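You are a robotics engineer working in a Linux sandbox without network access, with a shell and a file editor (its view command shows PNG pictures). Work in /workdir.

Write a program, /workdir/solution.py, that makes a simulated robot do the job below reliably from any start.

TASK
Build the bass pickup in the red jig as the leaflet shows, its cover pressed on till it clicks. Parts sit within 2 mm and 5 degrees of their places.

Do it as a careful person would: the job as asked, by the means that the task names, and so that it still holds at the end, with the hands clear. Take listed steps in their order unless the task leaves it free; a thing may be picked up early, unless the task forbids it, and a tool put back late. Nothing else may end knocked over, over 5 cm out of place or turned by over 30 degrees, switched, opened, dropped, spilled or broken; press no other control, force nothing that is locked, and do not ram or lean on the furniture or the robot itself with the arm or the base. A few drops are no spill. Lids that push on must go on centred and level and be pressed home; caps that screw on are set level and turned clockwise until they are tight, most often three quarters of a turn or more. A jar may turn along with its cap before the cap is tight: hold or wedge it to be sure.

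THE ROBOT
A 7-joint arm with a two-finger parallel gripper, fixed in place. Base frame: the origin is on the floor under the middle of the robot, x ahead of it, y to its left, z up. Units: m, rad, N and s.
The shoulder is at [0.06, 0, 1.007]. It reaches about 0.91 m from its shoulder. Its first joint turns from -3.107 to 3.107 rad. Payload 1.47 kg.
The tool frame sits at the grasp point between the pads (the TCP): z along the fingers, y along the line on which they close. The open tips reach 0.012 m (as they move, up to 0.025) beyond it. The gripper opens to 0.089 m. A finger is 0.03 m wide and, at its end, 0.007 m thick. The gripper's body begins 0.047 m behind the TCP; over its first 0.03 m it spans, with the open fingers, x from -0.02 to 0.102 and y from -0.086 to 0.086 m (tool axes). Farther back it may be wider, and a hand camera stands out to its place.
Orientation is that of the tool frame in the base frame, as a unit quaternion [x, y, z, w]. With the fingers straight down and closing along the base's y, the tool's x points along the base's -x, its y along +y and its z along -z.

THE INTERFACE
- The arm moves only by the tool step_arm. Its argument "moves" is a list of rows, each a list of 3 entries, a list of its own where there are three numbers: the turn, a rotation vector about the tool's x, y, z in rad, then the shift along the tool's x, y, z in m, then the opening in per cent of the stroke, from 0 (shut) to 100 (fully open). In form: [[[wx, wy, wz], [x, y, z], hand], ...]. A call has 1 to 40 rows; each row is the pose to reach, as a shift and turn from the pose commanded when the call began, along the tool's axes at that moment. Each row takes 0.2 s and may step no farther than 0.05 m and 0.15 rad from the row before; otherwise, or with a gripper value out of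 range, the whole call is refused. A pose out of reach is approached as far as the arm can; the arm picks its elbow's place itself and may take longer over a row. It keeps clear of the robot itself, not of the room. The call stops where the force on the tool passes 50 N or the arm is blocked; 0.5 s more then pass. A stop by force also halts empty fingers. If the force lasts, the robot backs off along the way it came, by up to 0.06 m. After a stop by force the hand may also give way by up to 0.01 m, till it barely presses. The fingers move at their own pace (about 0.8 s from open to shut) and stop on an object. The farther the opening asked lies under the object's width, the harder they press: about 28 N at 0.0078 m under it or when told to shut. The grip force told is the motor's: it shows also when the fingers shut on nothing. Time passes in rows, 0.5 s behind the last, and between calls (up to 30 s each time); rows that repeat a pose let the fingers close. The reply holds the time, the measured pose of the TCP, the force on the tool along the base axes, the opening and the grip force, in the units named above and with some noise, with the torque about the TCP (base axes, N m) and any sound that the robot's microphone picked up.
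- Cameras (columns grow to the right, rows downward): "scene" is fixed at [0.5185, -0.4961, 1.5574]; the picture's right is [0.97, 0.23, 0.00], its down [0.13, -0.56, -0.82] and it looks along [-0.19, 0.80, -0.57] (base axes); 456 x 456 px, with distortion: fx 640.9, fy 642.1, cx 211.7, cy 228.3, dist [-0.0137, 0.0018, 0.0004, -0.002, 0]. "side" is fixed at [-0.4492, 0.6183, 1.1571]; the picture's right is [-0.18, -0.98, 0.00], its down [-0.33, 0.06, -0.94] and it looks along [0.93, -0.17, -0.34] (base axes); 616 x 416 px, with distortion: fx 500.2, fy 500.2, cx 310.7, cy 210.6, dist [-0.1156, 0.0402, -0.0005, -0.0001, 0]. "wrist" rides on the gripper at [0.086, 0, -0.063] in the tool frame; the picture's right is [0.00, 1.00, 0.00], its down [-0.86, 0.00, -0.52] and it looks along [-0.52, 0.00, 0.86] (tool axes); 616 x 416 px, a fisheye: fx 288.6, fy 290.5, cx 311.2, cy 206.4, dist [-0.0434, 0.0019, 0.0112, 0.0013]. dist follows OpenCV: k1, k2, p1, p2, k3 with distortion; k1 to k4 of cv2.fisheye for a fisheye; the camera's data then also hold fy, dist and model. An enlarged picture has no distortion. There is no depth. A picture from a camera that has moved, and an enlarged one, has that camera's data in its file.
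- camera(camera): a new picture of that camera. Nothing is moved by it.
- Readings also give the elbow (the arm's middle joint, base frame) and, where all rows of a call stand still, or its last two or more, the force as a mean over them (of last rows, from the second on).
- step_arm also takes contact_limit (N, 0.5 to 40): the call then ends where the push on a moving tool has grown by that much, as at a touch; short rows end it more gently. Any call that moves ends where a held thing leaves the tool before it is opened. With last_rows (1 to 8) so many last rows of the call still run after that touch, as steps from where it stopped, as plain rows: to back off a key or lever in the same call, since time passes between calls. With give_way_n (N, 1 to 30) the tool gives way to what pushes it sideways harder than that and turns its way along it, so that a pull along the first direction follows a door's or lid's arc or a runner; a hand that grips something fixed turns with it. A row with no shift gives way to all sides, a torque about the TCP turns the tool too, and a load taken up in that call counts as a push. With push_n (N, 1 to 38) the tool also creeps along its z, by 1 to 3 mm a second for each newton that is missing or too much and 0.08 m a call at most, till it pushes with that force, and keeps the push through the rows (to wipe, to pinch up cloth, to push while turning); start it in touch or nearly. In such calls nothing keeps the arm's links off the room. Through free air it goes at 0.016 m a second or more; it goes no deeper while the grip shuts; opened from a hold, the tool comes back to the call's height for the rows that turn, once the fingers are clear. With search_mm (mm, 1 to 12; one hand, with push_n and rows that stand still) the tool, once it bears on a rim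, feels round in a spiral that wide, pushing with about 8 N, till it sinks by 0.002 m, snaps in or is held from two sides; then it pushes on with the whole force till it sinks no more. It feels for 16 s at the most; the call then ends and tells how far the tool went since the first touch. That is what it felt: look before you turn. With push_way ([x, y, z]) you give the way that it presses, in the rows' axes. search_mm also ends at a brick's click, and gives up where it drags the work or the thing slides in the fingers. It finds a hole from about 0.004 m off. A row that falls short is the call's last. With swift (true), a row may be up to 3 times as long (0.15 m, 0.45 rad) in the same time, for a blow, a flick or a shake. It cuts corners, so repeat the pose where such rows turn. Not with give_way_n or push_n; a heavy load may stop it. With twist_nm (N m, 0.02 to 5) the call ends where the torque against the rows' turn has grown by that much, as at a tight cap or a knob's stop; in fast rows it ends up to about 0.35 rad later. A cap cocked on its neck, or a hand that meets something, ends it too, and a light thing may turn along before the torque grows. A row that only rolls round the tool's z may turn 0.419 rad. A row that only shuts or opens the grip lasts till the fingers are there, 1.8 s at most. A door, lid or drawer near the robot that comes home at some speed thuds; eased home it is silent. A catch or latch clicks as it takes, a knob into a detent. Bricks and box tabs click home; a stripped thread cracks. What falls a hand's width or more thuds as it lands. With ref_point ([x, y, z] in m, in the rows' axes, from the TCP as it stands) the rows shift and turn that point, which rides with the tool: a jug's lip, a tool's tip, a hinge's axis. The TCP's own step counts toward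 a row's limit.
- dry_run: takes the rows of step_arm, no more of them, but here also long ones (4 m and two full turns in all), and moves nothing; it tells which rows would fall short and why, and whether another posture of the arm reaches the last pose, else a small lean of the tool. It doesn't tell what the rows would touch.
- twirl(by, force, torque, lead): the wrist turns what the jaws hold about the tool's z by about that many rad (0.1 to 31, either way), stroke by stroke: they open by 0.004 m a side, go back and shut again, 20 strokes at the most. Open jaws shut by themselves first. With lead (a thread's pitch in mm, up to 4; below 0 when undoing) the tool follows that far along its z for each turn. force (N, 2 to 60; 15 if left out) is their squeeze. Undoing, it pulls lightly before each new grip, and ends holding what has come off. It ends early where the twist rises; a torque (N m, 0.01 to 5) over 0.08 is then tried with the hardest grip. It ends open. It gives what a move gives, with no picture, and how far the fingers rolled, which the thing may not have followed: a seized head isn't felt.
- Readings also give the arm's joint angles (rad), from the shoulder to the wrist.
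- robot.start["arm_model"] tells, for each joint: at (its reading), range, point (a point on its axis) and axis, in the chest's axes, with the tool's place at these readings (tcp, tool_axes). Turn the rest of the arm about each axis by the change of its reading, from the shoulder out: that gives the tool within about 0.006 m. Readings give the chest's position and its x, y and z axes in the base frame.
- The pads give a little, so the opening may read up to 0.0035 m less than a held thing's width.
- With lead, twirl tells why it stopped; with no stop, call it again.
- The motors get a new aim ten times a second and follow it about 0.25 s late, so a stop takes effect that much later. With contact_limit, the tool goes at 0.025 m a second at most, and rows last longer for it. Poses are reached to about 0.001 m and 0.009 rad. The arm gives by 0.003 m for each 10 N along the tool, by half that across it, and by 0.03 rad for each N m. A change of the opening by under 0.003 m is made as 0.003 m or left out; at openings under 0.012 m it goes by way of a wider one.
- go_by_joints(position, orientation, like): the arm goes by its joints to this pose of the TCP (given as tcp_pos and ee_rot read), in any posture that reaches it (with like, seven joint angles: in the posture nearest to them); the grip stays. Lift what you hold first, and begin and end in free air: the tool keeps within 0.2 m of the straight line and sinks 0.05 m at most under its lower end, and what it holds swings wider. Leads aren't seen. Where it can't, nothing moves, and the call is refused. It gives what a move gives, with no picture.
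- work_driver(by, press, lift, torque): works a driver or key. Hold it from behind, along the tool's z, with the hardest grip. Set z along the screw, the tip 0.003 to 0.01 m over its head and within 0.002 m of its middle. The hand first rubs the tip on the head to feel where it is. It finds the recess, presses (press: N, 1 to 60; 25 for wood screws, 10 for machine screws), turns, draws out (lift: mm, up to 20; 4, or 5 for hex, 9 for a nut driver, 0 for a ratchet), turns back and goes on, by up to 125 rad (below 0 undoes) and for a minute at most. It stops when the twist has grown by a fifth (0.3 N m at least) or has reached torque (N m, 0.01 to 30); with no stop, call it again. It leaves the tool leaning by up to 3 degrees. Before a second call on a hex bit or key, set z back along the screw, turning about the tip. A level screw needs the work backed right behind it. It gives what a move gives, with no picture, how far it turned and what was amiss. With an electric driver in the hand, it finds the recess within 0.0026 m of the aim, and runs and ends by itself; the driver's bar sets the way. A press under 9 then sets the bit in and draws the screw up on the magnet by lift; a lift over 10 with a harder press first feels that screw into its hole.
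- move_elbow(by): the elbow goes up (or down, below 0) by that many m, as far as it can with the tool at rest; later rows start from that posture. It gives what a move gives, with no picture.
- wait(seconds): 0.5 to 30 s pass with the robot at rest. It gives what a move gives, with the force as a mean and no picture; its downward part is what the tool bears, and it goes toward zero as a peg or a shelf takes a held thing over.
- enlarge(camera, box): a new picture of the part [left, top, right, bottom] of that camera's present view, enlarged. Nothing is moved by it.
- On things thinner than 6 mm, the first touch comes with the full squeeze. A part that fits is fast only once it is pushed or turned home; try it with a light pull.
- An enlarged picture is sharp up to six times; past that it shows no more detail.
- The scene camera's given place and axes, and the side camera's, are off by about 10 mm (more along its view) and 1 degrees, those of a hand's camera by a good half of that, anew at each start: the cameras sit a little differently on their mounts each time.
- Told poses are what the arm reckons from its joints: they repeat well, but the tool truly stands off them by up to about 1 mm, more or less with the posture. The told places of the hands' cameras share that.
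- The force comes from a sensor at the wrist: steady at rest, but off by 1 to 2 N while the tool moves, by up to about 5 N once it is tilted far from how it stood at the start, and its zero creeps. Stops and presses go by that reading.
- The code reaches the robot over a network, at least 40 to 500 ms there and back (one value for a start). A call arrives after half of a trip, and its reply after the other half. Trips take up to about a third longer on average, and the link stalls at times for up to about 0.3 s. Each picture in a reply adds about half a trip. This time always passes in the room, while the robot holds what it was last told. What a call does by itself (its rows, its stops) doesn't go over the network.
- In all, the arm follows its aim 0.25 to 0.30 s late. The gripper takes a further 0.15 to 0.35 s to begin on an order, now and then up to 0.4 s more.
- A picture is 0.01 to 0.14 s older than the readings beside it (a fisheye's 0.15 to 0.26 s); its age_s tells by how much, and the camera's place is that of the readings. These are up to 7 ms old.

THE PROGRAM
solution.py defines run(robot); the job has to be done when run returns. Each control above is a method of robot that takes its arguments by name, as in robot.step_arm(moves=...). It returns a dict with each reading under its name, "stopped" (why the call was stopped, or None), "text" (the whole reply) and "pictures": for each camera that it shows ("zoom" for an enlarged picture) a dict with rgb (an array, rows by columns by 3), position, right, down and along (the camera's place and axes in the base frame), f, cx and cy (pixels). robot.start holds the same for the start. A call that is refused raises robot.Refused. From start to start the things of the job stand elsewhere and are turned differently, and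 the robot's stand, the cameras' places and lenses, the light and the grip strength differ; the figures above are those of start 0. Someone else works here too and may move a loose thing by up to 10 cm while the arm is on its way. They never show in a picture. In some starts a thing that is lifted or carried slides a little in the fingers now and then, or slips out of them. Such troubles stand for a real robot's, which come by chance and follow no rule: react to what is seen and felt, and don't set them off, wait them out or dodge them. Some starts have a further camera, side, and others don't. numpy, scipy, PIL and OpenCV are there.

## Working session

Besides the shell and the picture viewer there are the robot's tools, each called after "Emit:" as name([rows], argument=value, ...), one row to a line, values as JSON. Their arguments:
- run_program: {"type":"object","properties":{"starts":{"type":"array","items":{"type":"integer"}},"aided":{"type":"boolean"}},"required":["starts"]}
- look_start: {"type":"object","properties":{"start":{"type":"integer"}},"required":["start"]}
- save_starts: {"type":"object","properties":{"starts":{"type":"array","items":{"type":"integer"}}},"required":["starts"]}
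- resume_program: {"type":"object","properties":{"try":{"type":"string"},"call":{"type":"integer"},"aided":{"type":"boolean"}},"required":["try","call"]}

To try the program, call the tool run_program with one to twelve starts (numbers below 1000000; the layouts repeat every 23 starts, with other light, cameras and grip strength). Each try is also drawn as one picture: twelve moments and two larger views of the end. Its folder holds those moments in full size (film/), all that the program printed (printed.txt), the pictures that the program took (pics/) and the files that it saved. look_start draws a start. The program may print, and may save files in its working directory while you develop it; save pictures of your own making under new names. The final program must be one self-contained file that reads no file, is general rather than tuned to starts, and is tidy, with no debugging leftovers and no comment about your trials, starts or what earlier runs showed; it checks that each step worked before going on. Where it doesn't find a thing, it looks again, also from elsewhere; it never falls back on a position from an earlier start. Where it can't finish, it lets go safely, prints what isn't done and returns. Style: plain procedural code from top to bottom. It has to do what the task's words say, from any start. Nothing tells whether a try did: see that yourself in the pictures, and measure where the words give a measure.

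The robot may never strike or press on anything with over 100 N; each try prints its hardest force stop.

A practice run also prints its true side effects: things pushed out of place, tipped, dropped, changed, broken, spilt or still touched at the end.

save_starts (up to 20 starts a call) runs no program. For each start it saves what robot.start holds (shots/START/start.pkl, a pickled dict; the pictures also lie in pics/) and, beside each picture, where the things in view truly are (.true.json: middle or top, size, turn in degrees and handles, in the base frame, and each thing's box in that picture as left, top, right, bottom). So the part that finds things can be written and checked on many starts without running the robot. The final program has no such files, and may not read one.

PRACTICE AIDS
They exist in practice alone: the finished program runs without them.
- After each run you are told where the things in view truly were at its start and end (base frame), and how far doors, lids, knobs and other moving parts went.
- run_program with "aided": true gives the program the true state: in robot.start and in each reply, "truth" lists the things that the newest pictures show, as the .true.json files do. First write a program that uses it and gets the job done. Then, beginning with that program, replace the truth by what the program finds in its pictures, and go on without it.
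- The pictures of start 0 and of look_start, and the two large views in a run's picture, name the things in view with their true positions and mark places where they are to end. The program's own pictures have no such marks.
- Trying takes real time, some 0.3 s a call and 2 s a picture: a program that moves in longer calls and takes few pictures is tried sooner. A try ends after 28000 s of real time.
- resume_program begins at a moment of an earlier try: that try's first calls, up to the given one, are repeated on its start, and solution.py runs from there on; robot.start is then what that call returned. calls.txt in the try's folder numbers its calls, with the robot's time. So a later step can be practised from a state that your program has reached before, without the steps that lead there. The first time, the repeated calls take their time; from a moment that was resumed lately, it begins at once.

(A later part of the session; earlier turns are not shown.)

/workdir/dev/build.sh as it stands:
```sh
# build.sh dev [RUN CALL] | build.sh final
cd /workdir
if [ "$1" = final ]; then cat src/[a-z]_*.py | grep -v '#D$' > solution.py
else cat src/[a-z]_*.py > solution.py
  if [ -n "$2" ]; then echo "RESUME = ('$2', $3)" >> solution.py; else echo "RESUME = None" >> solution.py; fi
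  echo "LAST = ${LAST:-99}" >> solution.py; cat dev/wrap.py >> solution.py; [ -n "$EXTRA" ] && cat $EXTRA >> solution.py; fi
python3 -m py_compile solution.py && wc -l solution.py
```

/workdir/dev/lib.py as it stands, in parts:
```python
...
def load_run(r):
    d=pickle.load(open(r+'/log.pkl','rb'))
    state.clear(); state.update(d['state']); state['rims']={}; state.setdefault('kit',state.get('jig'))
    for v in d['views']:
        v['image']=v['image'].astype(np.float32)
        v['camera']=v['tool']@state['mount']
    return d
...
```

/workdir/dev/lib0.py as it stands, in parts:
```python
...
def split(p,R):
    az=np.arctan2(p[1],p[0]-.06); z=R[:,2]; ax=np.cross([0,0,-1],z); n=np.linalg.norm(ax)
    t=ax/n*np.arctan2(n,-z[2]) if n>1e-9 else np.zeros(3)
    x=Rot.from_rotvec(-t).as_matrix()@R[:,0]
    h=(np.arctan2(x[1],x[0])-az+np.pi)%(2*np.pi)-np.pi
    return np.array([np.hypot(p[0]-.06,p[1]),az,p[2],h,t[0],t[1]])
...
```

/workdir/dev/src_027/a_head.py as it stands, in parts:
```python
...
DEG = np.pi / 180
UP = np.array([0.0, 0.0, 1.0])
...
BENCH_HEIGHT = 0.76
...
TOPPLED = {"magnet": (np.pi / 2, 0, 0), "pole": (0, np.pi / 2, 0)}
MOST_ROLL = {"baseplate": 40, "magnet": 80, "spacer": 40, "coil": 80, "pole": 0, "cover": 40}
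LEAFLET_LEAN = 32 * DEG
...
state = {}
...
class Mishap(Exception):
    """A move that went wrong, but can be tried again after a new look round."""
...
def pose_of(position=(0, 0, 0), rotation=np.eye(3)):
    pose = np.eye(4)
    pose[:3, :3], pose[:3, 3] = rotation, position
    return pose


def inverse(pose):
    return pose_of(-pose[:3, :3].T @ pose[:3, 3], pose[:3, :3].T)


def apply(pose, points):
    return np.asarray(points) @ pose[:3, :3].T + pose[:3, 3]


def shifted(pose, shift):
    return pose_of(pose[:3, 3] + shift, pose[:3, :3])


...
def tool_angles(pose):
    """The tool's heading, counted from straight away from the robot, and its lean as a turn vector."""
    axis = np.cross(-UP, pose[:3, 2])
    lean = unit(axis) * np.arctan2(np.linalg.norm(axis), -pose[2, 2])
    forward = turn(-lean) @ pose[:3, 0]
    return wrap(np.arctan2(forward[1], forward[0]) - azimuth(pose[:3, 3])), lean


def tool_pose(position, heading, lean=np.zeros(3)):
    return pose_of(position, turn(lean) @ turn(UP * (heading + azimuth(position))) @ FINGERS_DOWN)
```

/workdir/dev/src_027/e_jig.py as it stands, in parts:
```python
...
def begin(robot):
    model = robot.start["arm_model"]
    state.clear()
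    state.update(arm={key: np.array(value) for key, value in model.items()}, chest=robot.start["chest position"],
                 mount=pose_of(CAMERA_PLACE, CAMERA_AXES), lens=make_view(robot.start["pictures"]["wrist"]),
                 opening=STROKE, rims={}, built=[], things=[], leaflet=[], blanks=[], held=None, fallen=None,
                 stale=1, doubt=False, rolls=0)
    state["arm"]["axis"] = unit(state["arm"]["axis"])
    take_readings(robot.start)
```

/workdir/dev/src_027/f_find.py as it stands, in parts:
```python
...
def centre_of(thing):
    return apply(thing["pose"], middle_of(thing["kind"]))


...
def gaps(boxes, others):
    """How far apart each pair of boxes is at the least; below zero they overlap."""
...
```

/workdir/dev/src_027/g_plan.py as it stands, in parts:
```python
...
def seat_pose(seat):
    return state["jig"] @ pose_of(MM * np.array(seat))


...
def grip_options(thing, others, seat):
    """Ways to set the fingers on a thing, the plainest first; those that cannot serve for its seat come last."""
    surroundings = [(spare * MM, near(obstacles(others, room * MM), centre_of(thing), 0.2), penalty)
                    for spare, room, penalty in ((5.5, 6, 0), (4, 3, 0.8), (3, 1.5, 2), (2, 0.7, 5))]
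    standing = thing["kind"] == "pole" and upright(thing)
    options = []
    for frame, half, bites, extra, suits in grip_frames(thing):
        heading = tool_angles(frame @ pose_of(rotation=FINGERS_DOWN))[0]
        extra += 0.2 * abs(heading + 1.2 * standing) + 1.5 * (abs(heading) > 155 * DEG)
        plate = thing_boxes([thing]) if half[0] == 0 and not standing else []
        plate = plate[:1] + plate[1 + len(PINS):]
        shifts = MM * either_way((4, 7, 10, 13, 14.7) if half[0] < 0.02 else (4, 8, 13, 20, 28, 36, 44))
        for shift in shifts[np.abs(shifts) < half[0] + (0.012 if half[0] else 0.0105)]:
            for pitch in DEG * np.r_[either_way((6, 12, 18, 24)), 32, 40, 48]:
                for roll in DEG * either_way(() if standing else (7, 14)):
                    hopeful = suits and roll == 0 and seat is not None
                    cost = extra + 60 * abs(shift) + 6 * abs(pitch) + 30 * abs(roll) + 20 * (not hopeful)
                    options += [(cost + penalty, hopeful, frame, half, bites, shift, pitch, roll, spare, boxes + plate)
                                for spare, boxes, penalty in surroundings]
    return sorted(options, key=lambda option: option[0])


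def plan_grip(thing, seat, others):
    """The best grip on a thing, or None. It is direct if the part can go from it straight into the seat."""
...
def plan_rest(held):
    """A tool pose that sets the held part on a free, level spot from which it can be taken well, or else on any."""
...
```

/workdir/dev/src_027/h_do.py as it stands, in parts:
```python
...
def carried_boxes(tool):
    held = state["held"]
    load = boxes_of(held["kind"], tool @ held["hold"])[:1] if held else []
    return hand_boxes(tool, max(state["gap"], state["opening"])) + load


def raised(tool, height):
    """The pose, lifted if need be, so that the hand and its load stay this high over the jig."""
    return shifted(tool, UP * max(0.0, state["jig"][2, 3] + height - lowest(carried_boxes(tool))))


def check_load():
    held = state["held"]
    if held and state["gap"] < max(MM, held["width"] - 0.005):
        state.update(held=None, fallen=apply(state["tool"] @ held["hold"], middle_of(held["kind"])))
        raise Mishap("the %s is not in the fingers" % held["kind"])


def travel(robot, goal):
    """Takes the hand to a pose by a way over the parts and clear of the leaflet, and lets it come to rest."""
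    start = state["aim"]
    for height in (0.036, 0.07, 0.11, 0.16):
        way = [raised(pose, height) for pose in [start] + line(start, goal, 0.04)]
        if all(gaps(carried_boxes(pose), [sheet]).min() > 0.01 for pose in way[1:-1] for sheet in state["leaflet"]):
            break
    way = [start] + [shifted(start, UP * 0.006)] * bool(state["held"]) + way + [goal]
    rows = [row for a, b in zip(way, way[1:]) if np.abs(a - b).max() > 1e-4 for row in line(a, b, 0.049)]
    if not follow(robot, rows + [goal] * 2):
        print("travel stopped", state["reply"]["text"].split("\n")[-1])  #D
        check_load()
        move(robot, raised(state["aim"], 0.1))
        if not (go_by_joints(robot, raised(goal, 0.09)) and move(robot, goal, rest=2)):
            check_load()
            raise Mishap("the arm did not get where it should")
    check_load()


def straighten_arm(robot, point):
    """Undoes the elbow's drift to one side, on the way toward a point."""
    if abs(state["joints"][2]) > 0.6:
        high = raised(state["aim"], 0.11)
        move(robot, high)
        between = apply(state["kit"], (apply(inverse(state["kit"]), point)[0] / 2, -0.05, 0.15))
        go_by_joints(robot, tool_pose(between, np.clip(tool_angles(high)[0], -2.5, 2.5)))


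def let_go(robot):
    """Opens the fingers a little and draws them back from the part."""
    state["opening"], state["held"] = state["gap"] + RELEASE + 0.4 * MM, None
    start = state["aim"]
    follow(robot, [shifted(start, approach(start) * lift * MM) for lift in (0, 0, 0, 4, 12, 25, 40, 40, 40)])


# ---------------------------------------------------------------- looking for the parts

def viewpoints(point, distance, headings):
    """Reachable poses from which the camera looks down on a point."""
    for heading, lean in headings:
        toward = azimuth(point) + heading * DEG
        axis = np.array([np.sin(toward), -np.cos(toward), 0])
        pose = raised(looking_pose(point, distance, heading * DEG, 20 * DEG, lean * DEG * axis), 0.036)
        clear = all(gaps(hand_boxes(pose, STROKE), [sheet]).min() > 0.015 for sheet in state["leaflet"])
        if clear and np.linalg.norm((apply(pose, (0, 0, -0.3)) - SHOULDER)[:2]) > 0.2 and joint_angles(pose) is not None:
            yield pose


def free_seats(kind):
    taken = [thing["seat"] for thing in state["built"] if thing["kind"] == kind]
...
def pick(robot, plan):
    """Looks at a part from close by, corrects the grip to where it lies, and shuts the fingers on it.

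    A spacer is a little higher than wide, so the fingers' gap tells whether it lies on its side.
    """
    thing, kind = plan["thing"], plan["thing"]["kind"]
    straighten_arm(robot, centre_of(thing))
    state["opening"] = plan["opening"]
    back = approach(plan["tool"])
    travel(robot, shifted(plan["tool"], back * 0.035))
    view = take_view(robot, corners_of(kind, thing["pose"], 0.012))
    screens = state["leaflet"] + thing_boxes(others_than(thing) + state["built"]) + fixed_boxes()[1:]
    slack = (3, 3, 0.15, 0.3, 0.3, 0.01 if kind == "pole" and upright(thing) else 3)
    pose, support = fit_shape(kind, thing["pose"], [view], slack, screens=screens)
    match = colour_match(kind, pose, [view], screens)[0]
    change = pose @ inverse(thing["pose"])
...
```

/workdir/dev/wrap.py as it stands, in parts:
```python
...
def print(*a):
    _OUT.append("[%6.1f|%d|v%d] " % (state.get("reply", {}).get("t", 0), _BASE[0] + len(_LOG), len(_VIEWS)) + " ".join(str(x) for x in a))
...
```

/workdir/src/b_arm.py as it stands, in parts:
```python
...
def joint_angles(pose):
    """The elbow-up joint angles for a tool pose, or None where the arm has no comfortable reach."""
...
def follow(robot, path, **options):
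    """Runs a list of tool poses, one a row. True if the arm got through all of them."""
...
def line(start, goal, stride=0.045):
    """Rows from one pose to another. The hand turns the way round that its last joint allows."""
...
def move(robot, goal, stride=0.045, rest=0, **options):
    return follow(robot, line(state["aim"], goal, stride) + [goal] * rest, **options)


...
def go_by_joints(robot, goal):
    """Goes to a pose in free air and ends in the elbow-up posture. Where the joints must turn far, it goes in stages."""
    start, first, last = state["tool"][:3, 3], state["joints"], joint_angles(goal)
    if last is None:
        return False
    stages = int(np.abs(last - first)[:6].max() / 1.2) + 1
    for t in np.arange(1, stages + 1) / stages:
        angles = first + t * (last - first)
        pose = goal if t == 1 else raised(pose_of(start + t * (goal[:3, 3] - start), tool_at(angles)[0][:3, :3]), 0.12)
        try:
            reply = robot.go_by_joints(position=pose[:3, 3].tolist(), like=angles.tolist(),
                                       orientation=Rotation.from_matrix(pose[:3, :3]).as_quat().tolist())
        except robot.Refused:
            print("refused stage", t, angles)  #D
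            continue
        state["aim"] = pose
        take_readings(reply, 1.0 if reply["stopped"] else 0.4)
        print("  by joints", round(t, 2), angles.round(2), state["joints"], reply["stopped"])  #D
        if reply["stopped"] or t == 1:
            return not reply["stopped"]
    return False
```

```bash
cd /workdir && grep -n "|5[3-7][0-9]|" runs/027_start172/dev.txt | cut -c1-220 | head -30; ls runs/027_start172 runs/027_start172/film
```

```text
315:[1099.6|530|v169]   search [ 0.7 -0.9  7.3] [0.2, 0.3, 1.0] t 4.7 stopped in row 3: it sank and bears agai
316:[1102.4|532|v170]   jig support 0.87 [-0.1  0.2  0.2] 0.0
317:[1102.4|532|v170]   base coil support 0.90 [-0.6 -0.2  0. ] -0.0
318:[1102.4|532|v170]   seated support 0.90 match 1.00 side 0.4 z -0.1..-0.1
319:[1102.4|532|v170] === snapshot call 532 built 14
320:[1110.0|535|v171] pick cover [53.   0.  32.   0.  13.   5.5] cost 3.6 floor 9.6 support 0.93 match 1.00 moved [ 0.1  0.1 -0.4] [ 0.1  0.1 -0. ]
321:[1115.8|537|v171]   closed: short -0.2 gap 52.7 of 53.0 force [-0.1, -0.5, 0.6] 27.8
322:[1115.8|537|v171] INJECT drop cover row 4 of 10
323:[1121.0|539|v171] travel stopped chest axes: [[1.0, 0.0, 0.0], [0.0, 1.0, 0.0], [0.0, 0.0, 1.0]]
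324:[1121.0|539|v171] Looking again, as the cover is not in the fingers.
325:[1121.0|539|v171] --- again 539 built 14
326:[1144.6|559|v179]   jig support 0.67 [-0.1 -0.1 -0.2] 0.2
327:[1144.6|559|v179]    cover [-76.8  46.2  13.6] up 0.76 merit 0.78
328:[1166.9|565|v182] inspected cover [-76.8  45.8  14.2] up [0.   0.64 0.76] merit 0.73 off [-0.3 -0.2  0.6]
329:[1166.9|565|v182] Looking again, as no cover was found that can be taken.
330:[1166.9|565|v182] --- again 565 built 14
runs/027_start172:
calls.txt
dev.txt
film
film.png
log.pkl
pics
printed.txt
solution.py

runs/027_start172/film:
00_0s.png
01_43s.png
02_113s.png
03_182s.png
04_291s.png
05_425s.png
06_663s.png
07_936s.png
08_1161s.png
09_1362s.png
10_1690s.png
11_1902s.png
```

```bash
cd /workdir && python3 - <<'E'
p='src/b_arm.py'
s=open(p).read()
s=s.replace('''    stages = int(np.abs(last - first)[:6].max() / 1.2) + 1
    for t in np.arange(1, stages + 1) / stages:
''','''    for t in (1, 0.25, 0.5, 0.75, 1):
''').replace('Where the joints must turn far, it goes in stages.','If the arm finds no way at once, it goes in stages.')
open(p,'w').write(s)
p='src/e_jig.py'
s=open(p).read()
s=s.replace('''                 stale=1, doubt=False, rolls=0)''','''                 jig=pose_of(UP * BENCH_HEIGHT), stale=1, doubt=False, rolls=0)''')
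open(p,'w').write(s)
p='src/h_do.py'
s=open(p).read()
old=s[s.index('def travel(robot, goal):'):s.index('def let_go')]
new='''def straighten_arm(robot, point):
    """Lifts the hand and brings the arm back into its usual posture, on the way toward a point."""
    heading = np.clip(tool_angles(state["aim"])[0], -2.5, 2.5)
    move(robot, raised(state["aim"], 0.11))
    go_by_joints(robot, tool_pose(apply(state["kit"], (apply(inverse(state["kit"]), point)[0] / 2, -0.05, 0.15)), heading))


def travel(robot, goal):
    """Takes the hand to a pose by a way over the parts and clear of the leaflet, and lets it come to rest."""
    if state["joints"][5] < -0.3 and goal[:3, 2] @ state["aim"][:3, 2] < np.cos(20 * DEG):
        straighten_arm(robot, goal[:3, 3])
    start = state["aim"]
    for height in (0.036, 0.07, 0.11, 0.16):
        way = [raised(pose, height) for pose in [start] + line(start, goal, 0.04)]
        if all(gaps(carried_boxes(pose), [sheet]).min() > 0.01 for pose in way[1:-1] for sheet in state["leaflet"]):
            break
    way = [start] + [shifted(start, UP * 0.006)] * bool(state["held"]) + way + [goal]
    rows = [row for a, b in zip(way, way[1:]) if np.abs(a - b).max() > 1e-4 for row in line(a, b, 0.049)]
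    if not follow(robot, rows + [goal] * 2):
        print("travel stopped", state["reply"]["text"].split("\\n")[9][:100], state["joints"])  #D
        check_load()
        straighten_arm(robot, goal[:3, 3])
        if not (go_by_joints(robot, raised(goal, 0.09)) and move(robot, goal, rest=2)):
            check_load()
            raise Mishap("the arm did not get where it should")
    check_load()


'''
s=s.replace(old,new)
s=s.replace('''                straighten_arm(robot, point)
                travel(robot, pose)
''','''                if elbow_aside():
                    straighten_arm(robot, point)
                travel(robot, pose)
''')
s=s.replace('''    straighten_arm(robot, centre_of(thing))
    state["opening"] = plan''','''    if elbow_aside():
        straighten_arm(robot, centre_of(thing))
    state["opening"] = plan''')
s=s.replace('''def straighten_arm(robot, point):''','''def elbow_aside():
    return abs(state["joints"][2]) > 0.6


def straighten_arm(robot, point):''')
open(p,'w').write(s)
E
python3 dev/sheet.py runs/027_start172 /tmp/s.png 179 180 181
```

```text
(no output)
```

View /tmp/s.png

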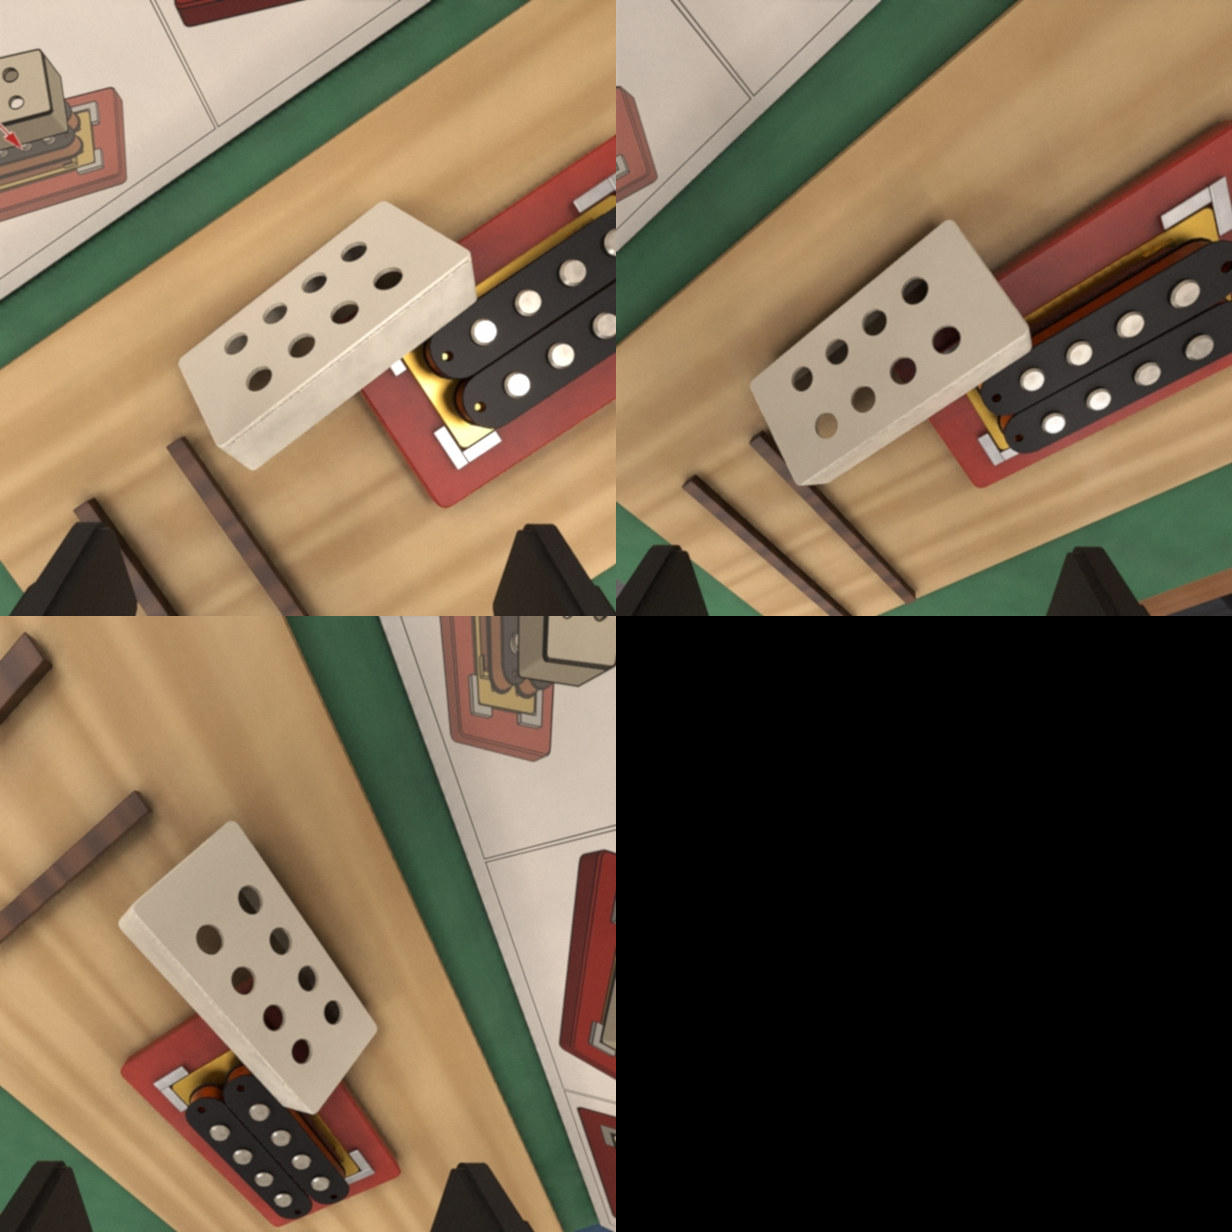

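```bash
cd /workdir && cat > dev/k12.py <<'E'
from lib import *
import time
d=load_run('runs/027_start172')
state.update(d['snaps'][565]); state['rims']={}
t=state['things'][0]
print(t['kind'], t['pose'][2,:3], len(state['leaflet']))
t0=time.time()
p=plan_grip(t, seat_pose((0,0,2)), [])
print(time.time()-t0, p and (p['info'],p['cost'],p['direct'],p['opening'], tool_angles(p['tool']), joint_angles(p['tool'])))
if p:
    held={'kind':'cover','hold':inverse(p['tool'])@t['pose'],'width':p['width']}
    state['things']=[]
    tool=plan_rest(held); print(tool_angles(tool), (tool@held['hold'])[2])
E
python3 dev/k12.py
sed -i 's/either_way(() if standing else (7, 14))/either_way(() if standing else (7, 14, 22, 30))/' src/g_plan.py; python3 dev/k12.py; cat dev/k9.py
```

```text
cover [0.0019 0.6448 0.7644] 1
5.8143980503082275 None
cover [0.0019 0.6448 0.7644] 1
7.313446044921875 (array([ 53.2,   0. ,  48. , -22. ,  13. ,   5.5]), np.float64(36.78184987264565), np.False_, np.float64(0.06823224670982343), (np.float64(1.050962010067801), array([ 0.3861,  0.7947, -0.    ])), array([ 0.9657,  1.1547,  0.    ,  0.9351,  0.8973,  1.3561, -1.6545]))
(np.float64(1.0470314816420494), array([ 0.623 ,  0.3151, -0.    ])) [-0.1914  0.0646  0.9794  0.7516]
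# plan_grip + plan_rest for parts put in odd postures at free places, on the layouts of a finished run
import sys,time; sys.path.insert(0,'/workdir/dev')
from lib import *
for run in sys.argv[1:]:
    d=pickle.load(open('/workdir/runs/%s/log.pkl'%run,'rb'))
    snap=[s for c,s in sorted(d['snaps'].items()) if len(s['built'])==1][0]
    state.clear(); state.update(snap); state['rims']={}
    rng=np.random.default_rng(1)
    for kind,roll in (('magnet',90),('magnet',90),('magnet',60)):
        for trial in range(2):
            for _ in range(500):
                p=apply(state['kit'],(rng.uniform(-.2,.25),rng.uniform(-.15,.09),0)); R=turn(UP*rng.uniform(0,6.28))@turn((roll*DEG,0,0))
                pose=pose_of(p-R@middle_of(kind),R); pose=shifted(pose,UP*(ground(p,fixed_boxes())-bottom_of(kind,pose)))
                t={'kind':kind,'pose':pose}
                if gaps(boxes_of(kind,shifted(pose,UP*0.004))[:1],obstacles(state['things'],0.004)).min()>0: break
            t0=time.time(); plan=plan_grip(t,seat_pose(SEATS[kind][0]),state['things']); t1=time.time()
            if not plan: print(run,kind,roll,'NO GRIP %.0fs'%(t1-t0)); continue
            held={'kind':kind,'hold':inverse(plan['tool'])@pose,'width':plan['width']}
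            tool=plan_rest(held)
            print(run,kind,roll,plan.get('info'),plan['direct'],'rest',None if tool is None else ((tool@held['hold'])[2,:3].round(2),'fall %.1f'%((bottom_of(kind,tool@held['hold'])-ground(apply(tool@held['hold'],middle_of(kind)),fixed_boxes()))/MM)),'%.0fs %.0fs'%(t1-t0,time.time()-t1),flush=True)
```

```bash
cd /workdir && python3 - <<'E'
p='src/g_plan.py'
s=open(p).read()
s=s.replace("cost = extra + 60 * abs(shift) + 6 * abs(pitch) + 30 * abs(roll) + 20 * (not hopeful)","cost = extra + 60 * abs(shift) + 6 * abs(pitch) + 30 * abs(roll) + 10 * (abs(roll) > 0.3)\n                    cost += 20 * (not hopeful)")
open(p,'w').write(s)
E
cat src/f_find.py
```

```text
# ---------------------------------------------------------------- finding the parts

def middle_of(kind):
    return MM * UP * (SHAPES[kind][0][5] + SHAPES[kind][0][6]) / 2


def half_sizes(kind):
    return np.array([SHAPES[kind][0][2] * MM, SHAPES[kind][0][3] * MM, middle_of(kind)[2]])


def centre_of(thing):
    return apply(thing["pose"], middle_of(thing["kind"]))


def core_of(thing):
    """A box inside a thing's main body."""
    return boxes_of(thing["kind"], thing["pose"], 0.3)[0]


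def fixed_boxes():
    """The table, the kit's board and the jig."""
    slab = state["jig"] @ pose_of(-6 * MM * UP), MM * np.array([75, 46, 6])
    return boxes_of("table", state["kit"]) + boxes_of("board", state["kit"]) + [slab] + boxes_of("jig", state["jig"])[1:]


def thing_boxes(things):
    return [box for thing in things for box in boxes_of(thing["kind"], thing["pose"])]


def ground(points, boxes):
    """The height of what lies under some points, the boxes being about level."""
    heights = np.full(points.shape[:-1], -np.inf)
    for pose, half in boxes:
        inside = np.all(np.abs(apply(inverse(pose), points)[..., :2]) < half[:2], axis=-1)
        heights = np.maximum(heights, np.where(inside, pose[2, 3] + half[2], -np.inf))
    return np.maximum(heights, state["jig"][2, 3] + SHAPES["table"][0][6] * MM)


def measure_wood(views):
    """The colour of the board round the jig, which serves as the reference for all colours."""
    ring = apply(state["jig"], MM * np.array([[(x, y, -12) for x in range(-90, 91, 10) for y in (-75, -65, 65, 75)]]))
    colours = [sample(view["image"], project(view, ring))[in_picture(view, project(view, ring))] for view in views]
    state["wood"] = np.median(np.concatenate(colours), axis=0)


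def likeness(view, kind, slack=1.0):
    """How much each pixel has the colour of a kind of part, from 0 to 255. Leaning faces need more slack."""
    if (kind, slack) not in view:
        image = cv2.GaussianBlur(view["image"], (0, 0), 1.0)
        red, green, blue = np.moveaxis(np.log((image + 4) / np.float32(state["wood"] + 4)), -1, 0)
        (warm, warm_spread), (cool, cool_spread), (darkest, brightest) = COLOURS[kind]
        brightness = (red + green + blue) / 3
        outside = np.maximum(0, np.maximum(darkest - brightness, brightness - brightest))
        distance = ((red - green - warm) / warm_spread) ** 2 + ((blue - green - cool) / cool_spread) ** 2
        distance += (outside / 0.1) ** 2
        glare = (image[..., 1] > 240) * (kind in ("baseplate", "pole"))
        glare |= (brightness > 0.2) * (blue - green > 0.15) * (kind == "pole")
        view[kind, slack] = np.uint8(255 * np.maximum(1 / (1 + (distance / slack ** 2) ** 2 / 2), glare))
    return view[kind, slack]


def loose_likeness(view, kind):
    """The likeness to any side of a part that may lie in any way."""
    faces = likeness(view, kind, 1.0 if kind == "pole" else LEANING_SLACK)
    return np.maximum(faces, likeness(view, "winding")) if kind == "coil" else faces


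def open_pixels(view, boxes):
    """A mask of the pixels that neither the fingers nor these boxes take up."""
    mask = np.full(view["image"].shape[:2], 255, np.uint8)
    lattice = np.stack(np.meshgrid(*[np.linspace(-1, 1, 5)] * 3), -1).reshape(-1, 3)
    for pose, half in finger_boxes(view["tool"], view["gap"]) + boxes:
        pixels = project(view, apply(pose, lattice * (half + MM)))
        pixels = pixels[np.abs(pixels).max(1) < 9000]
        if len(pixels) > 2:
            cv2.fillConvexPoly(mask, cv2.convexHull(np.int32(pixels.round())), 0)
    return mask


def plan_view(views, maps, masks, grid):
    """Maps of likeness laid on a level grid, as a mean over their views."""
    total, count = 0.0, 0.0
    for view, alike, mask in zip(views, maps, masks):
        pixels = cv2.resize(np.float32(project(view, grid[1::3, 1::3])), grid.shape[1::-1])
        seen = sample(mask, pixels) / np.float32(255)
        total, count = total + seen * sample(alike, pixels) / np.float32(255), count + seen
    return total / np.maximum(count, 1)


def find_leaflet(views):
    """A box round the leaflet that leans behind the board, from the white line of its foot."""
    table = state["kit"] @ pose_of((0, 0.18, -0.02))
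    grid = plane_grid(table, 0.36, 0.06, MM)
    white = plan_view(views, [likeness(view, "pole") for view in views], [open_pixels(view, []) for view in views], grid)
    white = cv2.morphologyEx(np.uint8(white > 0.3), cv2.MORPH_OPEN, np.ones((3, 25)))
    columns = np.nonzero(white.any(0))[0]
    if len(columns) < 150:
        return []
    foot = white.argmax(0)[columns]
    slope, offset = least_squares(lambda line: line[0] * columns + line[1] - foot, (0, np.median(foot)), loss="cauchy").x
    rows = np.clip(slope * columns + offset + 2, 0, len(white) - 1).astype(int)
    columns = columns[white[rows, columns] > 0]
    runs = np.split(columns, np.nonzero(np.diff(columns) > 30)[0] + 1)
    left, right = max(runs, key=len)[[0, -1]] + (-10, 10)
    middle = MM * np.array([(left + right) / 2 - 360, slope * (left + right) / 2 + offset - 61.5, 0])
    sheet = table @ level_pose(middle, slope) @ pose_of(rotation=turn((-LEAFLET_LEAN, 0, 0)))
    return [(sheet @ pose_of((0, 0.02, 0.17)), np.array([MM * (right - left) / 2, 0.02, 0.17]))]


def stencil(half, round_ends, yaw, step):
    """A filter that answers to a patch of this size and turn that stands out from its surroundings."""
    reach = int((np.hypot(*half[:2]) + 0.005) / step) + 1
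    points = plane_grid(level_pose(0, -yaw), (reach + 0.5) * step, (reach + 0.5) * step, step)
    points = np.abs(points + turn(-UP * yaw) @ (step / 2, step / 2, 0))[..., :2]
    radius = half[1] if round_ends else 0
    beyond = points - half[:2] + radius
    distance = np.linalg.norm(np.maximum(beyond, 0), axis=-1) + np.minimum(beyond.max(-1), 0) - radius
    inside, ring = distance < -0.5 * MM, (distance > 1.5 * MM) & (distance < 5 * MM)
    return np.float32(inside / inside.sum() - 0.8 * ring / ring.sum())


def candidates(kind, posture, views, maps, masks, area):
    """Places (centre, yaw, merit) where a part in this posture shows in the views, the best first."""
    frame, half_length, half_width = area
    half = np.abs(posture) @ half_sizes(kind)
    step = MM if kind == "pole" else 1.5 * MM
    yaws = [0] if half[0] == half[1] else np.arange(0, np.pi, 0.2 if kind == "pole" else 0.087)
    round_ends = kind in ("coil", "pole") and posture[2, 2] > 0.5
    stencils = [stencil(half, round_ends, yaw, step) for yaw in yaws]
    lift = half[2] * (1.5 if kind == "pole" and not round_ends else 2)
    levels = [-0.020, -0.012, -0.004] + [0.002, 0.011, 0.021] * bool(state["built"])
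    found = []
    for level in levels:
        grid = plane_grid(frame @ pose_of(UP * (level + lift)), half_length, half_width, step)
        grid = grid[:grid.shape[0] // 3 * 3, :grid.shape[1] // 3 * 3]
        picture = plan_view(views, maps, masks, grid)
        merits = np.array([cv2.filter2D(picture, -1, one, borderType=cv2.BORDER_REPLICATE) for one in stencils])
        merit = merits.max(0)
        for row, column in np.argwhere((merit > 0.25) & (merit == cv2.dilate(merit, np.ones((9, 9))))):
            yaw = yaw_of(frame) + yaws[merits[:, row, column].argmax()]
            found.append((grid[row, column] - UP * (lift - half[2]), yaw, merit[row, column]))
    found.sort(key=lambda entry: -entry[2])
    return [entry for index, entry in enumerate(found)
            if all(np.linalg.norm((entry[0] - other[0])[:2]) > max(0.3 * half[0], 0.006) for other in found[:index])]


def resting_poses(kind, posture, centre, yaw):
    """The poses in which a part at about this place can rest on what is known, then some that need another support."""
    half = np.abs(posture) @ half_sizes(kind)
    flat = np.stack(np.meshgrid(*[np.linspace(-h, h, int(h / 0.0015) + 2) for h in half[:2] * 0.95], 0), -1).reshape(-1, 3)
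    heights = ground(apply(level_pose(centre, yaw), flat), fixed_boxes() + thing_boxes(state["built"]))
    resting = []
    for x, y in 0.25 * np.minimum(half[:2], 0.02) * np.array([(0, 0)] + CORNERS):
        plane = linprog((x, y, 1), -np.c_[flat[:, :2], np.ones(len(flat))], -heights,
                        bounds=[(-0.55, 0.55), (-0.55, 0.55), (None, None)]).x
        if all(np.abs((plane - other) * (half[0], half[1], 1)).max() > MM for other in resting):
            resting.append(plane)
    propped = [(0, 0, centre[2] - half[2])]
    if half[0] > half[1]:
        slopes = [(sign * min(0.35, 0.005 / half[0]), 0) for sign in (-1, 1)] + [(0, -0.35), (0, 0.35)] * (kind != "pole")
        propped += [(x, y, heights.min() + abs(x) * half[0] + abs(y) * half[1]) for x, y in slopes]
    poses = []
    for x_slope, y_slope, height in resting + propped:
        normal = unit(np.array([-x_slope, -y_slope, 1]))
        forward = unit(np.array([1, 0, x_slope]))
        rotation = turn(UP * yaw) @ np.stack([forward, np.cross(normal, forward), normal], 1) @ posture
        place = np.r_[centre[:2], height + half[2] / normal[2]]
        poses.append(pose_of(place - rotation @ middle_of(kind), rotation))
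    return poses[:len(resting)], poses[len(resting):]


def colour_match(kind, pose, views, screens):
    """How much a part's upturned face has its colour, as a mean over the views that show it, and their number."""
    half = half_sizes(kind)
    face = np.abs(pose[2, :3]).argmax()
    spread = np.array([0.35, 0.35, 0.8] if kind == "pole" else [0.85, 0.7, 0.7])
    points = np.stack(np.meshgrid(*[np.linspace(-1, 1, n) for n in (9, 4, 4)]), -1).reshape(-1, 3) * spread * half
    if kind == "pole" and face != 2:
        points = apply(pose, points * UP + middle_of(kind)) + UP * half[0] + np.cross(UP, pose[:3, 2]) * points[:, :1]
    else:
        points[:, face] = np.sign(pose[2, face]) * half[face]
        for x, y, radius in HOLES.get(kind, []) * int(face == 2):
            points = points[np.hypot(points[:, 0] - x * MM, points[:, 1] - y * MM) > (radius + 1) * MM]
        points = apply(pose, points + middle_of(kind))
    colour = "winding" if kind == "coil" and face != 2 else kind
    slack = LEANING_SLACK if abs(pose[2, face]) < 0.97 and kind != "pole" else 1.0
    total, count = 0.0, 0.0
    for view in views:
        pixels, boxes = project(view, points), finger_boxes(view["tool"], view["gap"]) + screens
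        seen = in_picture(view, pixels) & ~hidden(view["camera"][:3, 3], points, boxes)
        total += np.sum(sample(likeness(view, colour, slack), pixels[None])[0] * seen) / 255 / len(points)
        count += seen.mean()
    return total / max(count, 0.5), count


def judge(kind, pose, support, views, screens):
    """A fitted part as a thing, with a merit from its edges, its colour and the number of views that show it."""
    match, count = colour_match(kind, pose, views, screens)
    merit = np.sqrt(support) * match ** (1.0 if kind == "pole" else 0.5) * min(1.0, 0.7 + 0.15 * count)
    return {"kind": kind, "pose": pose, "merit": merit, "views": views, "count": count}


def settle_on(kind, posture, centre, yaw, views, screens):
    """The best fit among the ways in which a part can rest at a place."""
    best = {"merit": 0}
    slack = (6, 6, 0.5, 0.3, 0.3, 1) if kind == "pole" and posture[2, 2] > 0.5 else (6, 6, 0.5, 0.7, 1, 6)
    for starts, doubt, looseness in zip(resting_poses(kind, posture, centre, yaw), (1.0, 0.88), (1, 4)):
        for start in starts if best["merit"] < 0.8 else []:
            fit = fit_shape(kind, start, views, np.array(slack) * looseness, screens=screens, axes=turn(UP * yaw))
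            thing = judge(kind, *fit, views, screens)
            if thing["merit"] * doubt > best["merit"]:
                best = dict(thing, merit=thing["merit"] * doubt)
    return best


def tumble(kind, centre, yaw, views, maps, screens):
    """The best fit of a part that may lean in any way: poses are drawn till they cover its colour, then fitted."""
    posture = turn(TOPPLED[kind]) if kind == "pole" else np.eye(3)
    half = np.abs(posture) @ half_sizes(kind)
    body = 0.85 * half * np.stack(np.meshgrid(*[np.linspace(-1, 1, n) for n in (7, 3, 2)]), -1).reshape(-1, 3)
    below = near(fixed_boxes() + thing_boxes(state["built"]), centre, half[0] + 0.02)
    random = np.random.default_rng(0)
    best = {"merit": 0}
    for roll in DEG * np.arange(-MOST_ROLL[kind], MOST_ROLL[kind] + 1, 20):
        mean, spread = np.r_[centre, roll, 0, yaw], np.array([0.01, 0.01, 0.01, 0, 0.6 if kind == "pole" else 0.25, 0.2])
        for _ in range(7):
            draws = mean + spread * random.standard_normal((400, 6))
            points = draws[:, None, :3] + body @ Rotation.from_euler("xyz", draws[:, 3:]).inv().as_matrix()
            filled = np.mean([sample(alike, project(view, points)) for view, alike in zip(views, maps)], axis=(0, 2))
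            sunk = np.mean(points[..., 2] < ground(points, below), axis=1)
            draws = draws[np.argsort(sunk - filled)[:40]]
            mean, spread = draws.mean(0), 1.2 * draws.std(0)
        rotation = Rotation.from_euler("xyz", mean[3:]).as_matrix() @ posture
        start = pose_of(mean[:3] - rotation @ middle_of(kind), rotation)
        fit = fit_shape(kind, start, views, (6, 6, 6, 15, 15, 15), (4, 3, 2, 2, 1.2, 0.7, 0.4), screens)
        best = max(best, judge(kind, *fit, views, screens), key=lambda thing: thing["merit"])
    return dict(best, merit=0.88 * best["merit"])


def credit(thing):
    """A fit's merit, lowered for each time that a closer look found nothing at its place."""
    return thing["merit"] * 0.7 ** sum(np.linalg.norm(centre_of(thing) - place) < 0.015 for place in state["blanks"])


def sort_out(options, taken, screens):
    """The believable fits, the best first, less those that share their room or their pixels with a better one."""
    chosen = []
    for thing in sorted((option for option in options if option["merit"] > 0.35), key=credit, reverse=True):
        if any(overlap(thing, other) for other in chosen + taken):
            continue
        count = colour_match(thing["kind"], thing["pose"], thing["views"], screens + thing_boxes(chosen))[1]
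        if count > 0.5 * thing["count"]:
            chosen.append(thing)
    return chosen


def detect(kind, wanted, views, area, known, thorough):
    """The loose parts of one kind that some views show within an area, besides the known ones.

    A thorough search goes on, where some are missing, to parts that have fallen and lean in any way.
    """
    screens = state["leaflet"] + thing_boxes(known + state["built"])
    taken = [thing for thing in state["built"] if thing["kind"] in (kind, "magnet" if kind == "coil" else kind)]
    masked = state["leaflet"] + thing_boxes(known + taken) + boxes_of("jig", state["jig"])[1:]
    masks = [open_pixels(view, masked) for view in views]
    options = []
    for posture in [np.eye(3)] + ([turn(TOPPLED[kind])] if kind in TOPPLED else []):
        maps = [likeness(view, kind) for view in views]
        for centre, yaw, _ in candidates(kind, posture, views, maps, masks, area)[:wanted + 2 + wanted // 2]:
            showing = [view for view in views if in_picture(view, project(view, centre), -20)]
            options.append(settle_on(kind, posture, centre, yaw, showing, screens))
    sure = [thing for thing in sort_out(options, taken, screens) if credit(thing) > 0.65]
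    if thorough and len(sure) < wanted:
        masks = [open_pixels(view, masked + thing_boxes(sure)) for view in views]
        maps = [loose_likeness(view, kind) for view in views]
        signed = [np.float32(alike / 255 - 0.5) * (mask > 0) for alike, mask in zip(maps, masks)]
        posture = turn(TOPPLED[kind]) if kind == "pole" else np.eye(3)
        inner = area[0], min(area[1], 0.28), min(area[2], 0.16)
        for centre, yaw, _ in candidates(kind, posture, views, maps, masks, inner)[:5]:
            showing = [index for index, view in enumerate(views) if in_picture(view, project(view, centre), -20)]
            if showing:
                options.append(tumble(kind, centre, yaw, [views[i] for i in showing], [signed[i] for i in showing], screens))
    return sort_out(options, taken, screens)[:wanted]


def overlap(thing, other):
    """Whether two things take up the same room."""
    return gaps([core_of(thing)], [core_of(other)]).min() < -1.5 * MM


def gaps(boxes, others):
    """How far apart each pair of boxes is at the least; below zero they overlap."""
    first, second = np.array([box[0] for box in boxes])[:, None], np.array([box[0] for box in others])[None]
    axes = [np.swapaxes(side[..., :3, :3], -1, -2) for side in np.broadcast_arrays(first, second)]
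    crossed = np.cross(axes[0][..., :, None, :], axes[1][..., None, :, :]).reshape(len(boxes), len(others), 9, 3)
    ways = unit(np.concatenate(axes + [crossed + 1e-7 * axes[0][..., :1, :]], axis=2))
    extent = np.abs(ways @ first[..., :3, :3]) @ np.array([box[1] for box in boxes])[:, None, :, None]
    extent += np.abs(ways @ second[..., :3, :3]) @ np.array([box[1] for box in others])[None, :, :, None]
    return (np.abs(ways @ (second - first)[..., :3, 3:]) - extent).max((2, 3))
```

```bash
cd /workdir && sed -i 's/"pole": 0, "cover": 40}/"pole": 0, "cover": 80}/' src/a_head.py && cat dev/edge.py && LAST=13 bash dev/build.sh dev 027_start161 513
```

```text
# ---- practice only: first stands the magnet on its edge
_place_next = place_next
_DONE = []
def place_next(robot, kind):
    if kind == "magnet" and not _DONE:
        _DONE.append(1)
        plan = choose(robot, kind, None); pick(robot, plan); left = set_down(robot); thing = inspect(robot, kind, centre_of(left))
        for frame, half, *_ in grip_frames(thing)[2:]:
            tool = steep_grip(frame, np.array([0.003, half[1], 0.003]))
            if all(joint_angles(shifted(tool, UP * l)) is not None for l in (0, 0.05)) and gaps(hand_boxes(tool, 0.072, 0.009), obstacles(others_than(thing), 0.003))[2:].min() > 0.002: break
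        else: raise Trouble("no steep")
        pick(robot, {"thing": thing, "tool": tool, "width": 2 * half[1], "opening": 2 * half[1] + 0.009, "to_floor": False, "direct": False, "cost": 0})
        up = shifted(state["aim"], UP * 0.03); move(robot, up)
        move(robot, up @ pose_of(rotation=turn((0, -82 * DEG, 0))) if (up @ pose_of(rotation=turn((0, -82 * DEG, 0))))[2, 2] < -0.8 else up @ pose_of(rotation=turn((0, 82 * DEG, 0))))
        move(robot, shifted(state["aim"], -UP * 0.05), 0.002, contact_limit=2); let_go(robot)
        state["stale"] = 1; print("INJECT edge")
    _place_next(robot, kind)
1799 solution.py
```

Emit:
resume_program(try="027_start161", call=513)

```text
start 161: the program ran to its end; ended at 1228 s after 51 calls; force stops 0; side effects: none; picture: runs/029_start161/film.png
truly, at the start (base frame, m): brass baseplate middle [0.159, 0.668, 0.763], turned -45.0 degrees; bar magnet middle [0.19, 0.753, 0.754], turned 44.0 degrees; wooden spacer middle [0.324, 0.443, 0.743], turned -52.0 degrees; wound coil middle [0.511, 0.284, 0.746], turned -17.0 degrees; wooden spacer middle [0.359, 0.717, 0.751], turned -96.0 degrees; wound coil middle [0.528, 0.449, 0.754], turned -136.0 degrees; steel pole piece middle [0.356, 0.481, 0.759], turned -17.0 degrees; steel pole piece middle [0.425, 0.525, 0.759], turned -106.0 degrees; steel pole piece middle [0.453, 0.461, 0.759], turned 20.0 degrees; steel pole piece middle [0.559, 0.37, 0.751], turned 176.0 degrees; steel pole piece middle [0.472, 0.508, 0.759], turned 160.0 degrees; steel pole piece middle [0.55, 0.566, 0.751], turned -148.0 degrees; steel pole piece middle [0.441, 0.324, 0.751], turned -13.0 degrees; steel pole piece middle [0.367, 0.334, 0.751], turned -84.0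 degrees; white pickup cover middle [0.277, 0.786, 0.759], turned -45.0 degrees; red pickup jig middle [0.343, 0.598, 0.755], turned -45.0 degrees
truly, at the end (base frame, m): brass baseplate middle [0.343, 0.597, 0.768], turned -45.0 degrees; wooden spacer middle [0.329, 0.583, 0.765], turned -45.0 degrees; wound coil middle [0.351, 0.605, 0.775], turned -45.0 degrees; wound coil middle [0.335, 0.589, 0.775], turned -45.0 degrees; steel pole piece middle [0.403, 0.543, 0.753], turned -51.0 degrees; steel pole piece middle [0.328, 0.596, 0.773], turned -105.0 degrees; steel pole piece middle [0.345, 0.612, 0.773], turned 1.0 degrees; steel pole piece middle [0.371, 0.586, 0.773], turned 156.0 degrees; steel pole piece middle [0.342, 0.582, 0.773], turned 149.0 degrees; steel pole piece middle [0.331, 0.626, 0.773], turned -92.0 degrees; steel pole piece middle [0.315, 0.609, 0.773], turned -62.0 degrees; steel pole piece middle [0.358, 0.599, 0.773], turned -126.0 degrees; white pickup cover middle [0.277, 0.786, 0.759], turned -45.0 degrees; red pickup jig middle [0.343, 0.598, 0.755], turned -45.0 degrees; pickup kit board middle [0.343, 0.598, 0.747], turned -45.0 degrees; bass pickup leaflet middle [0.512, 0.767, 0.873], turned -45.0 degrees
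[1225.0|560|v16] Stopped, as LAST. Not done: pole, cover, pressing the cover on.
```

```bash
cd /workdir && cut -c1-200 runs/029_start161/dev.txt
```

```text
[1128.3|513|v0] === snapshot call 513 built 12
[1129.7|514|v0] refused stage 1 [ 1.1057  0.4981  0.      1.5344 -0.0001  1.1092 -0.6773]
[1133.1|515|v0]   by joints 0.25 [ 1.04  1.05  0.87  1.24  1.3  -0.97 -2.46] [ 0.625  0.634  1.098  2.269  1.122 -1.086 -1.831] None
[1135.5|516|v0]   by joints 0.5 [ 1.06  0.86  0.58  1.34  0.87 -0.28 -1.87] [ 0.162  0.571  0.96   2.536 -0.169 -0.787 -1.089] None
[1135.5|516|v0] refused stage 0.75 [ 1.0838  0.6808  0.2903  1.4361  0.4327  0.4162 -1.2712]
[1138.8|517|v0]   by joints 1 [ 1.11  0.5   0.    1.53 -0.    1.11 -0.68] [ 1.079  0.496  0.035  1.538 -0.021  1.105 -0.663] None
[1140.9|519|v1]   jig support 0.92 [ 0.1 -0.3  0.2] 0.2
[1144.7|521|v2]   hold support 0.87 shift [ 1.7  0.2 -0.1] [ 0.5 -2.7 -0.5]
[1150.0|523|v2] set down pole [ -20.3 -148.7   -8.3] up [ 0.  0. -1.] dz 0.8 [0.0, 0.2, -0.1]
[1161.2|530|v5] inspected pole [ -18.9 -149.1   -8.7] up [-0. -0.  1.] merit 0.88 off [ 0.7 -1.3 -0.4]
[1161.2|530|v5] --- again 530 built 12
[1185.1|546|v12]   by joints 1 [ 0.93  0.41  0.    1.67 -0.    1.06  1.3 ] [ 0.915  0.41   0.014  1.669 -0.007  1.061  1.3  ] None
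[1187.2|548|v13]   jig support 0.83 [-0.1  1.   0. ] -0.1
[1187.2|548|v13]    cover [-180.    86.6   -1.3] up 1.00 merit 0.97
[1187.2|548|v13]    pole [ -18.2 -150.1   -9.2] up 1.00 merit 0.84
[1187.2|548|v13]    pole [80.7  3.9 -7.3] up -0.02 merit 0.67
[1201.5|550|v14] pick pole [9.4 0.  0.  0.  8.  5.5] cost 0.0 floor 11.9 support 0.87 match 1.00 moved [-0.6 -0.2  0. ] [-0.1 -0.2 -0. ]
[1206.9|552|v14]   closed: short 0.2 gap 9.5 of 9.4 force [-0.4, 0.6, -0.4] 27.3
[1211.5|555|v15]   hold support 0.88 shift [ 0.5  0.2 -0.7] [0.6 0.2 0. ]
[1211.5|555|v15]   jig support 0.89 [ 0.2 -0.3  0.2] 0.0
[1211.5|555|v15]   base coil support 0.90 [-0.5  0.1  0.1] 0.1
[1213.1|556|v15]   over [-0.4  0.6 21.4] lift 9.0
[1215.2|557|v15]   down [ 0.3 -0.4 18. ] [0.1, 0.3, -0.4] True
[1222.3|558|v15]   search [ 0.2 -2.   6.9] [-0.2, 1.2, 0.6] t 7.1 stopped in row 3: it sank and bears agai
[1225.0|560|v16]   jig support 0.87 [-0.2 -0.  -0. ] 0.0
[1225.0|560|v16]   base coil support 0.89 [ 0.2 -0.2  0. ] -0.1
[1225.0|560|v16]   seated support 0.91 match 1.00 side 0.3 z -0.2..-0.2
[1225.0|560|v16] === snapshot call 560 built 13
[1225.0|560|v16] Stopped, as LAST. Not done: pole, cover, pressing the cover on.
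[1228.1|562|v16] real 248 cpu 15 views 16
```

```bash
cd /workdir && LAST=13 bash dev/build.sh dev 027_start161 504
```

```text
1799 solution.py
```

Emit:
resume_program(try="027_start161", call=504)

```text
start 161: the program ran to its end; ended at 1185 s after 39 calls; force stops 0; side effects: none; picture: runs/030_start161/film.png
truly, at the start (base frame, m): brass baseplate middle [0.159, 0.668, 0.763], turned -45.0 degrees; bar magnet middle [0.19, 0.753, 0.754], turned 44.0 degrees; wooden spacer middle [0.324, 0.443, 0.743], turned -52.0 degrees; wound coil middle [0.511, 0.284, 0.746], turned -17.0 degrees; wooden spacer middle [0.359, 0.717, 0.751], turned -96.0 degrees; wound coil middle [0.528, 0.449, 0.754], turned -136.0 degrees; steel pole piece middle [0.356, 0.481, 0.759], turned -17.0 degrees; steel pole piece middle [0.425, 0.525, 0.759], turned -106.0 degrees; steel pole piece middle [0.453, 0.461, 0.759], turned 20.0 degrees; steel pole piece middle [0.559, 0.37, 0.751], turned 176.0 degrees; steel pole piece middle [0.472, 0.508, 0.759], turned 160.0 degrees; steel pole piece middle [0.55, 0.566, 0.751], turned -148.0 degrees; steel pole piece middle [0.441, 0.324, 0.751], turned -13.0 degrees; steel pole piece middle [0.367, 0.334, 0.751], turned -84.0 degrees; white pickup cover middle [0.277, 0.786, 0.759], turned -45.0 degrees; red pickup jig middle [0.343, 0.598, 0.755], turned -45.0 degrees
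truly, at the end (base frame, m): brass baseplate middle [0.343, 0.598, 0.768], turned -45.0 degrees; bar magnet middle [0.343, 0.598, 0.765], turned 135.0 degrees; wooden spacer middle [0.329, 0.584, 0.765], turned -45.0 degrees; wound coil middle [0.351, 0.606, 0.775], turned -45.0 degrees; wooden spacer middle [0.357, 0.611, 0.765], turned -45.0 degrees; wound coil middle [0.335, 0.59, 0.775], turned -45.0 degrees; steel pole piece middle [0.403, 0.543, 0.753], turned -51.0 degrees; steel pole piece middle [0.329, 0.596, 0.773], turned -105.0 degrees; steel pole piece middle [0.345, 0.612, 0.773], turned 1.0 degrees; steel pole piece middle [0.371, 0.586, 0.773], turned 156.0 degrees; steel pole piece middle [0.341, 0.583, 0.773], turned 158.0 degrees; steel pole piece middle [0.331, 0.626, 0.773], turned -92.0 degrees; steel pole piece middle [0.315, 0.61, 0.773], turned -62.0 degrees; steel pole piece middle [0.358, 0.599, 0.773], turned -126.0 degrees; white pickup cover middle [0.277, 0.786, 0.759], turned -45.0 degrees; red pickup jig middle [0.343, 0.598, 0.755], turned -45.0 degrees
[1181.9|540|v8] Stopped, as LAST. Not done: pole, cover, pressing the cover on.
```

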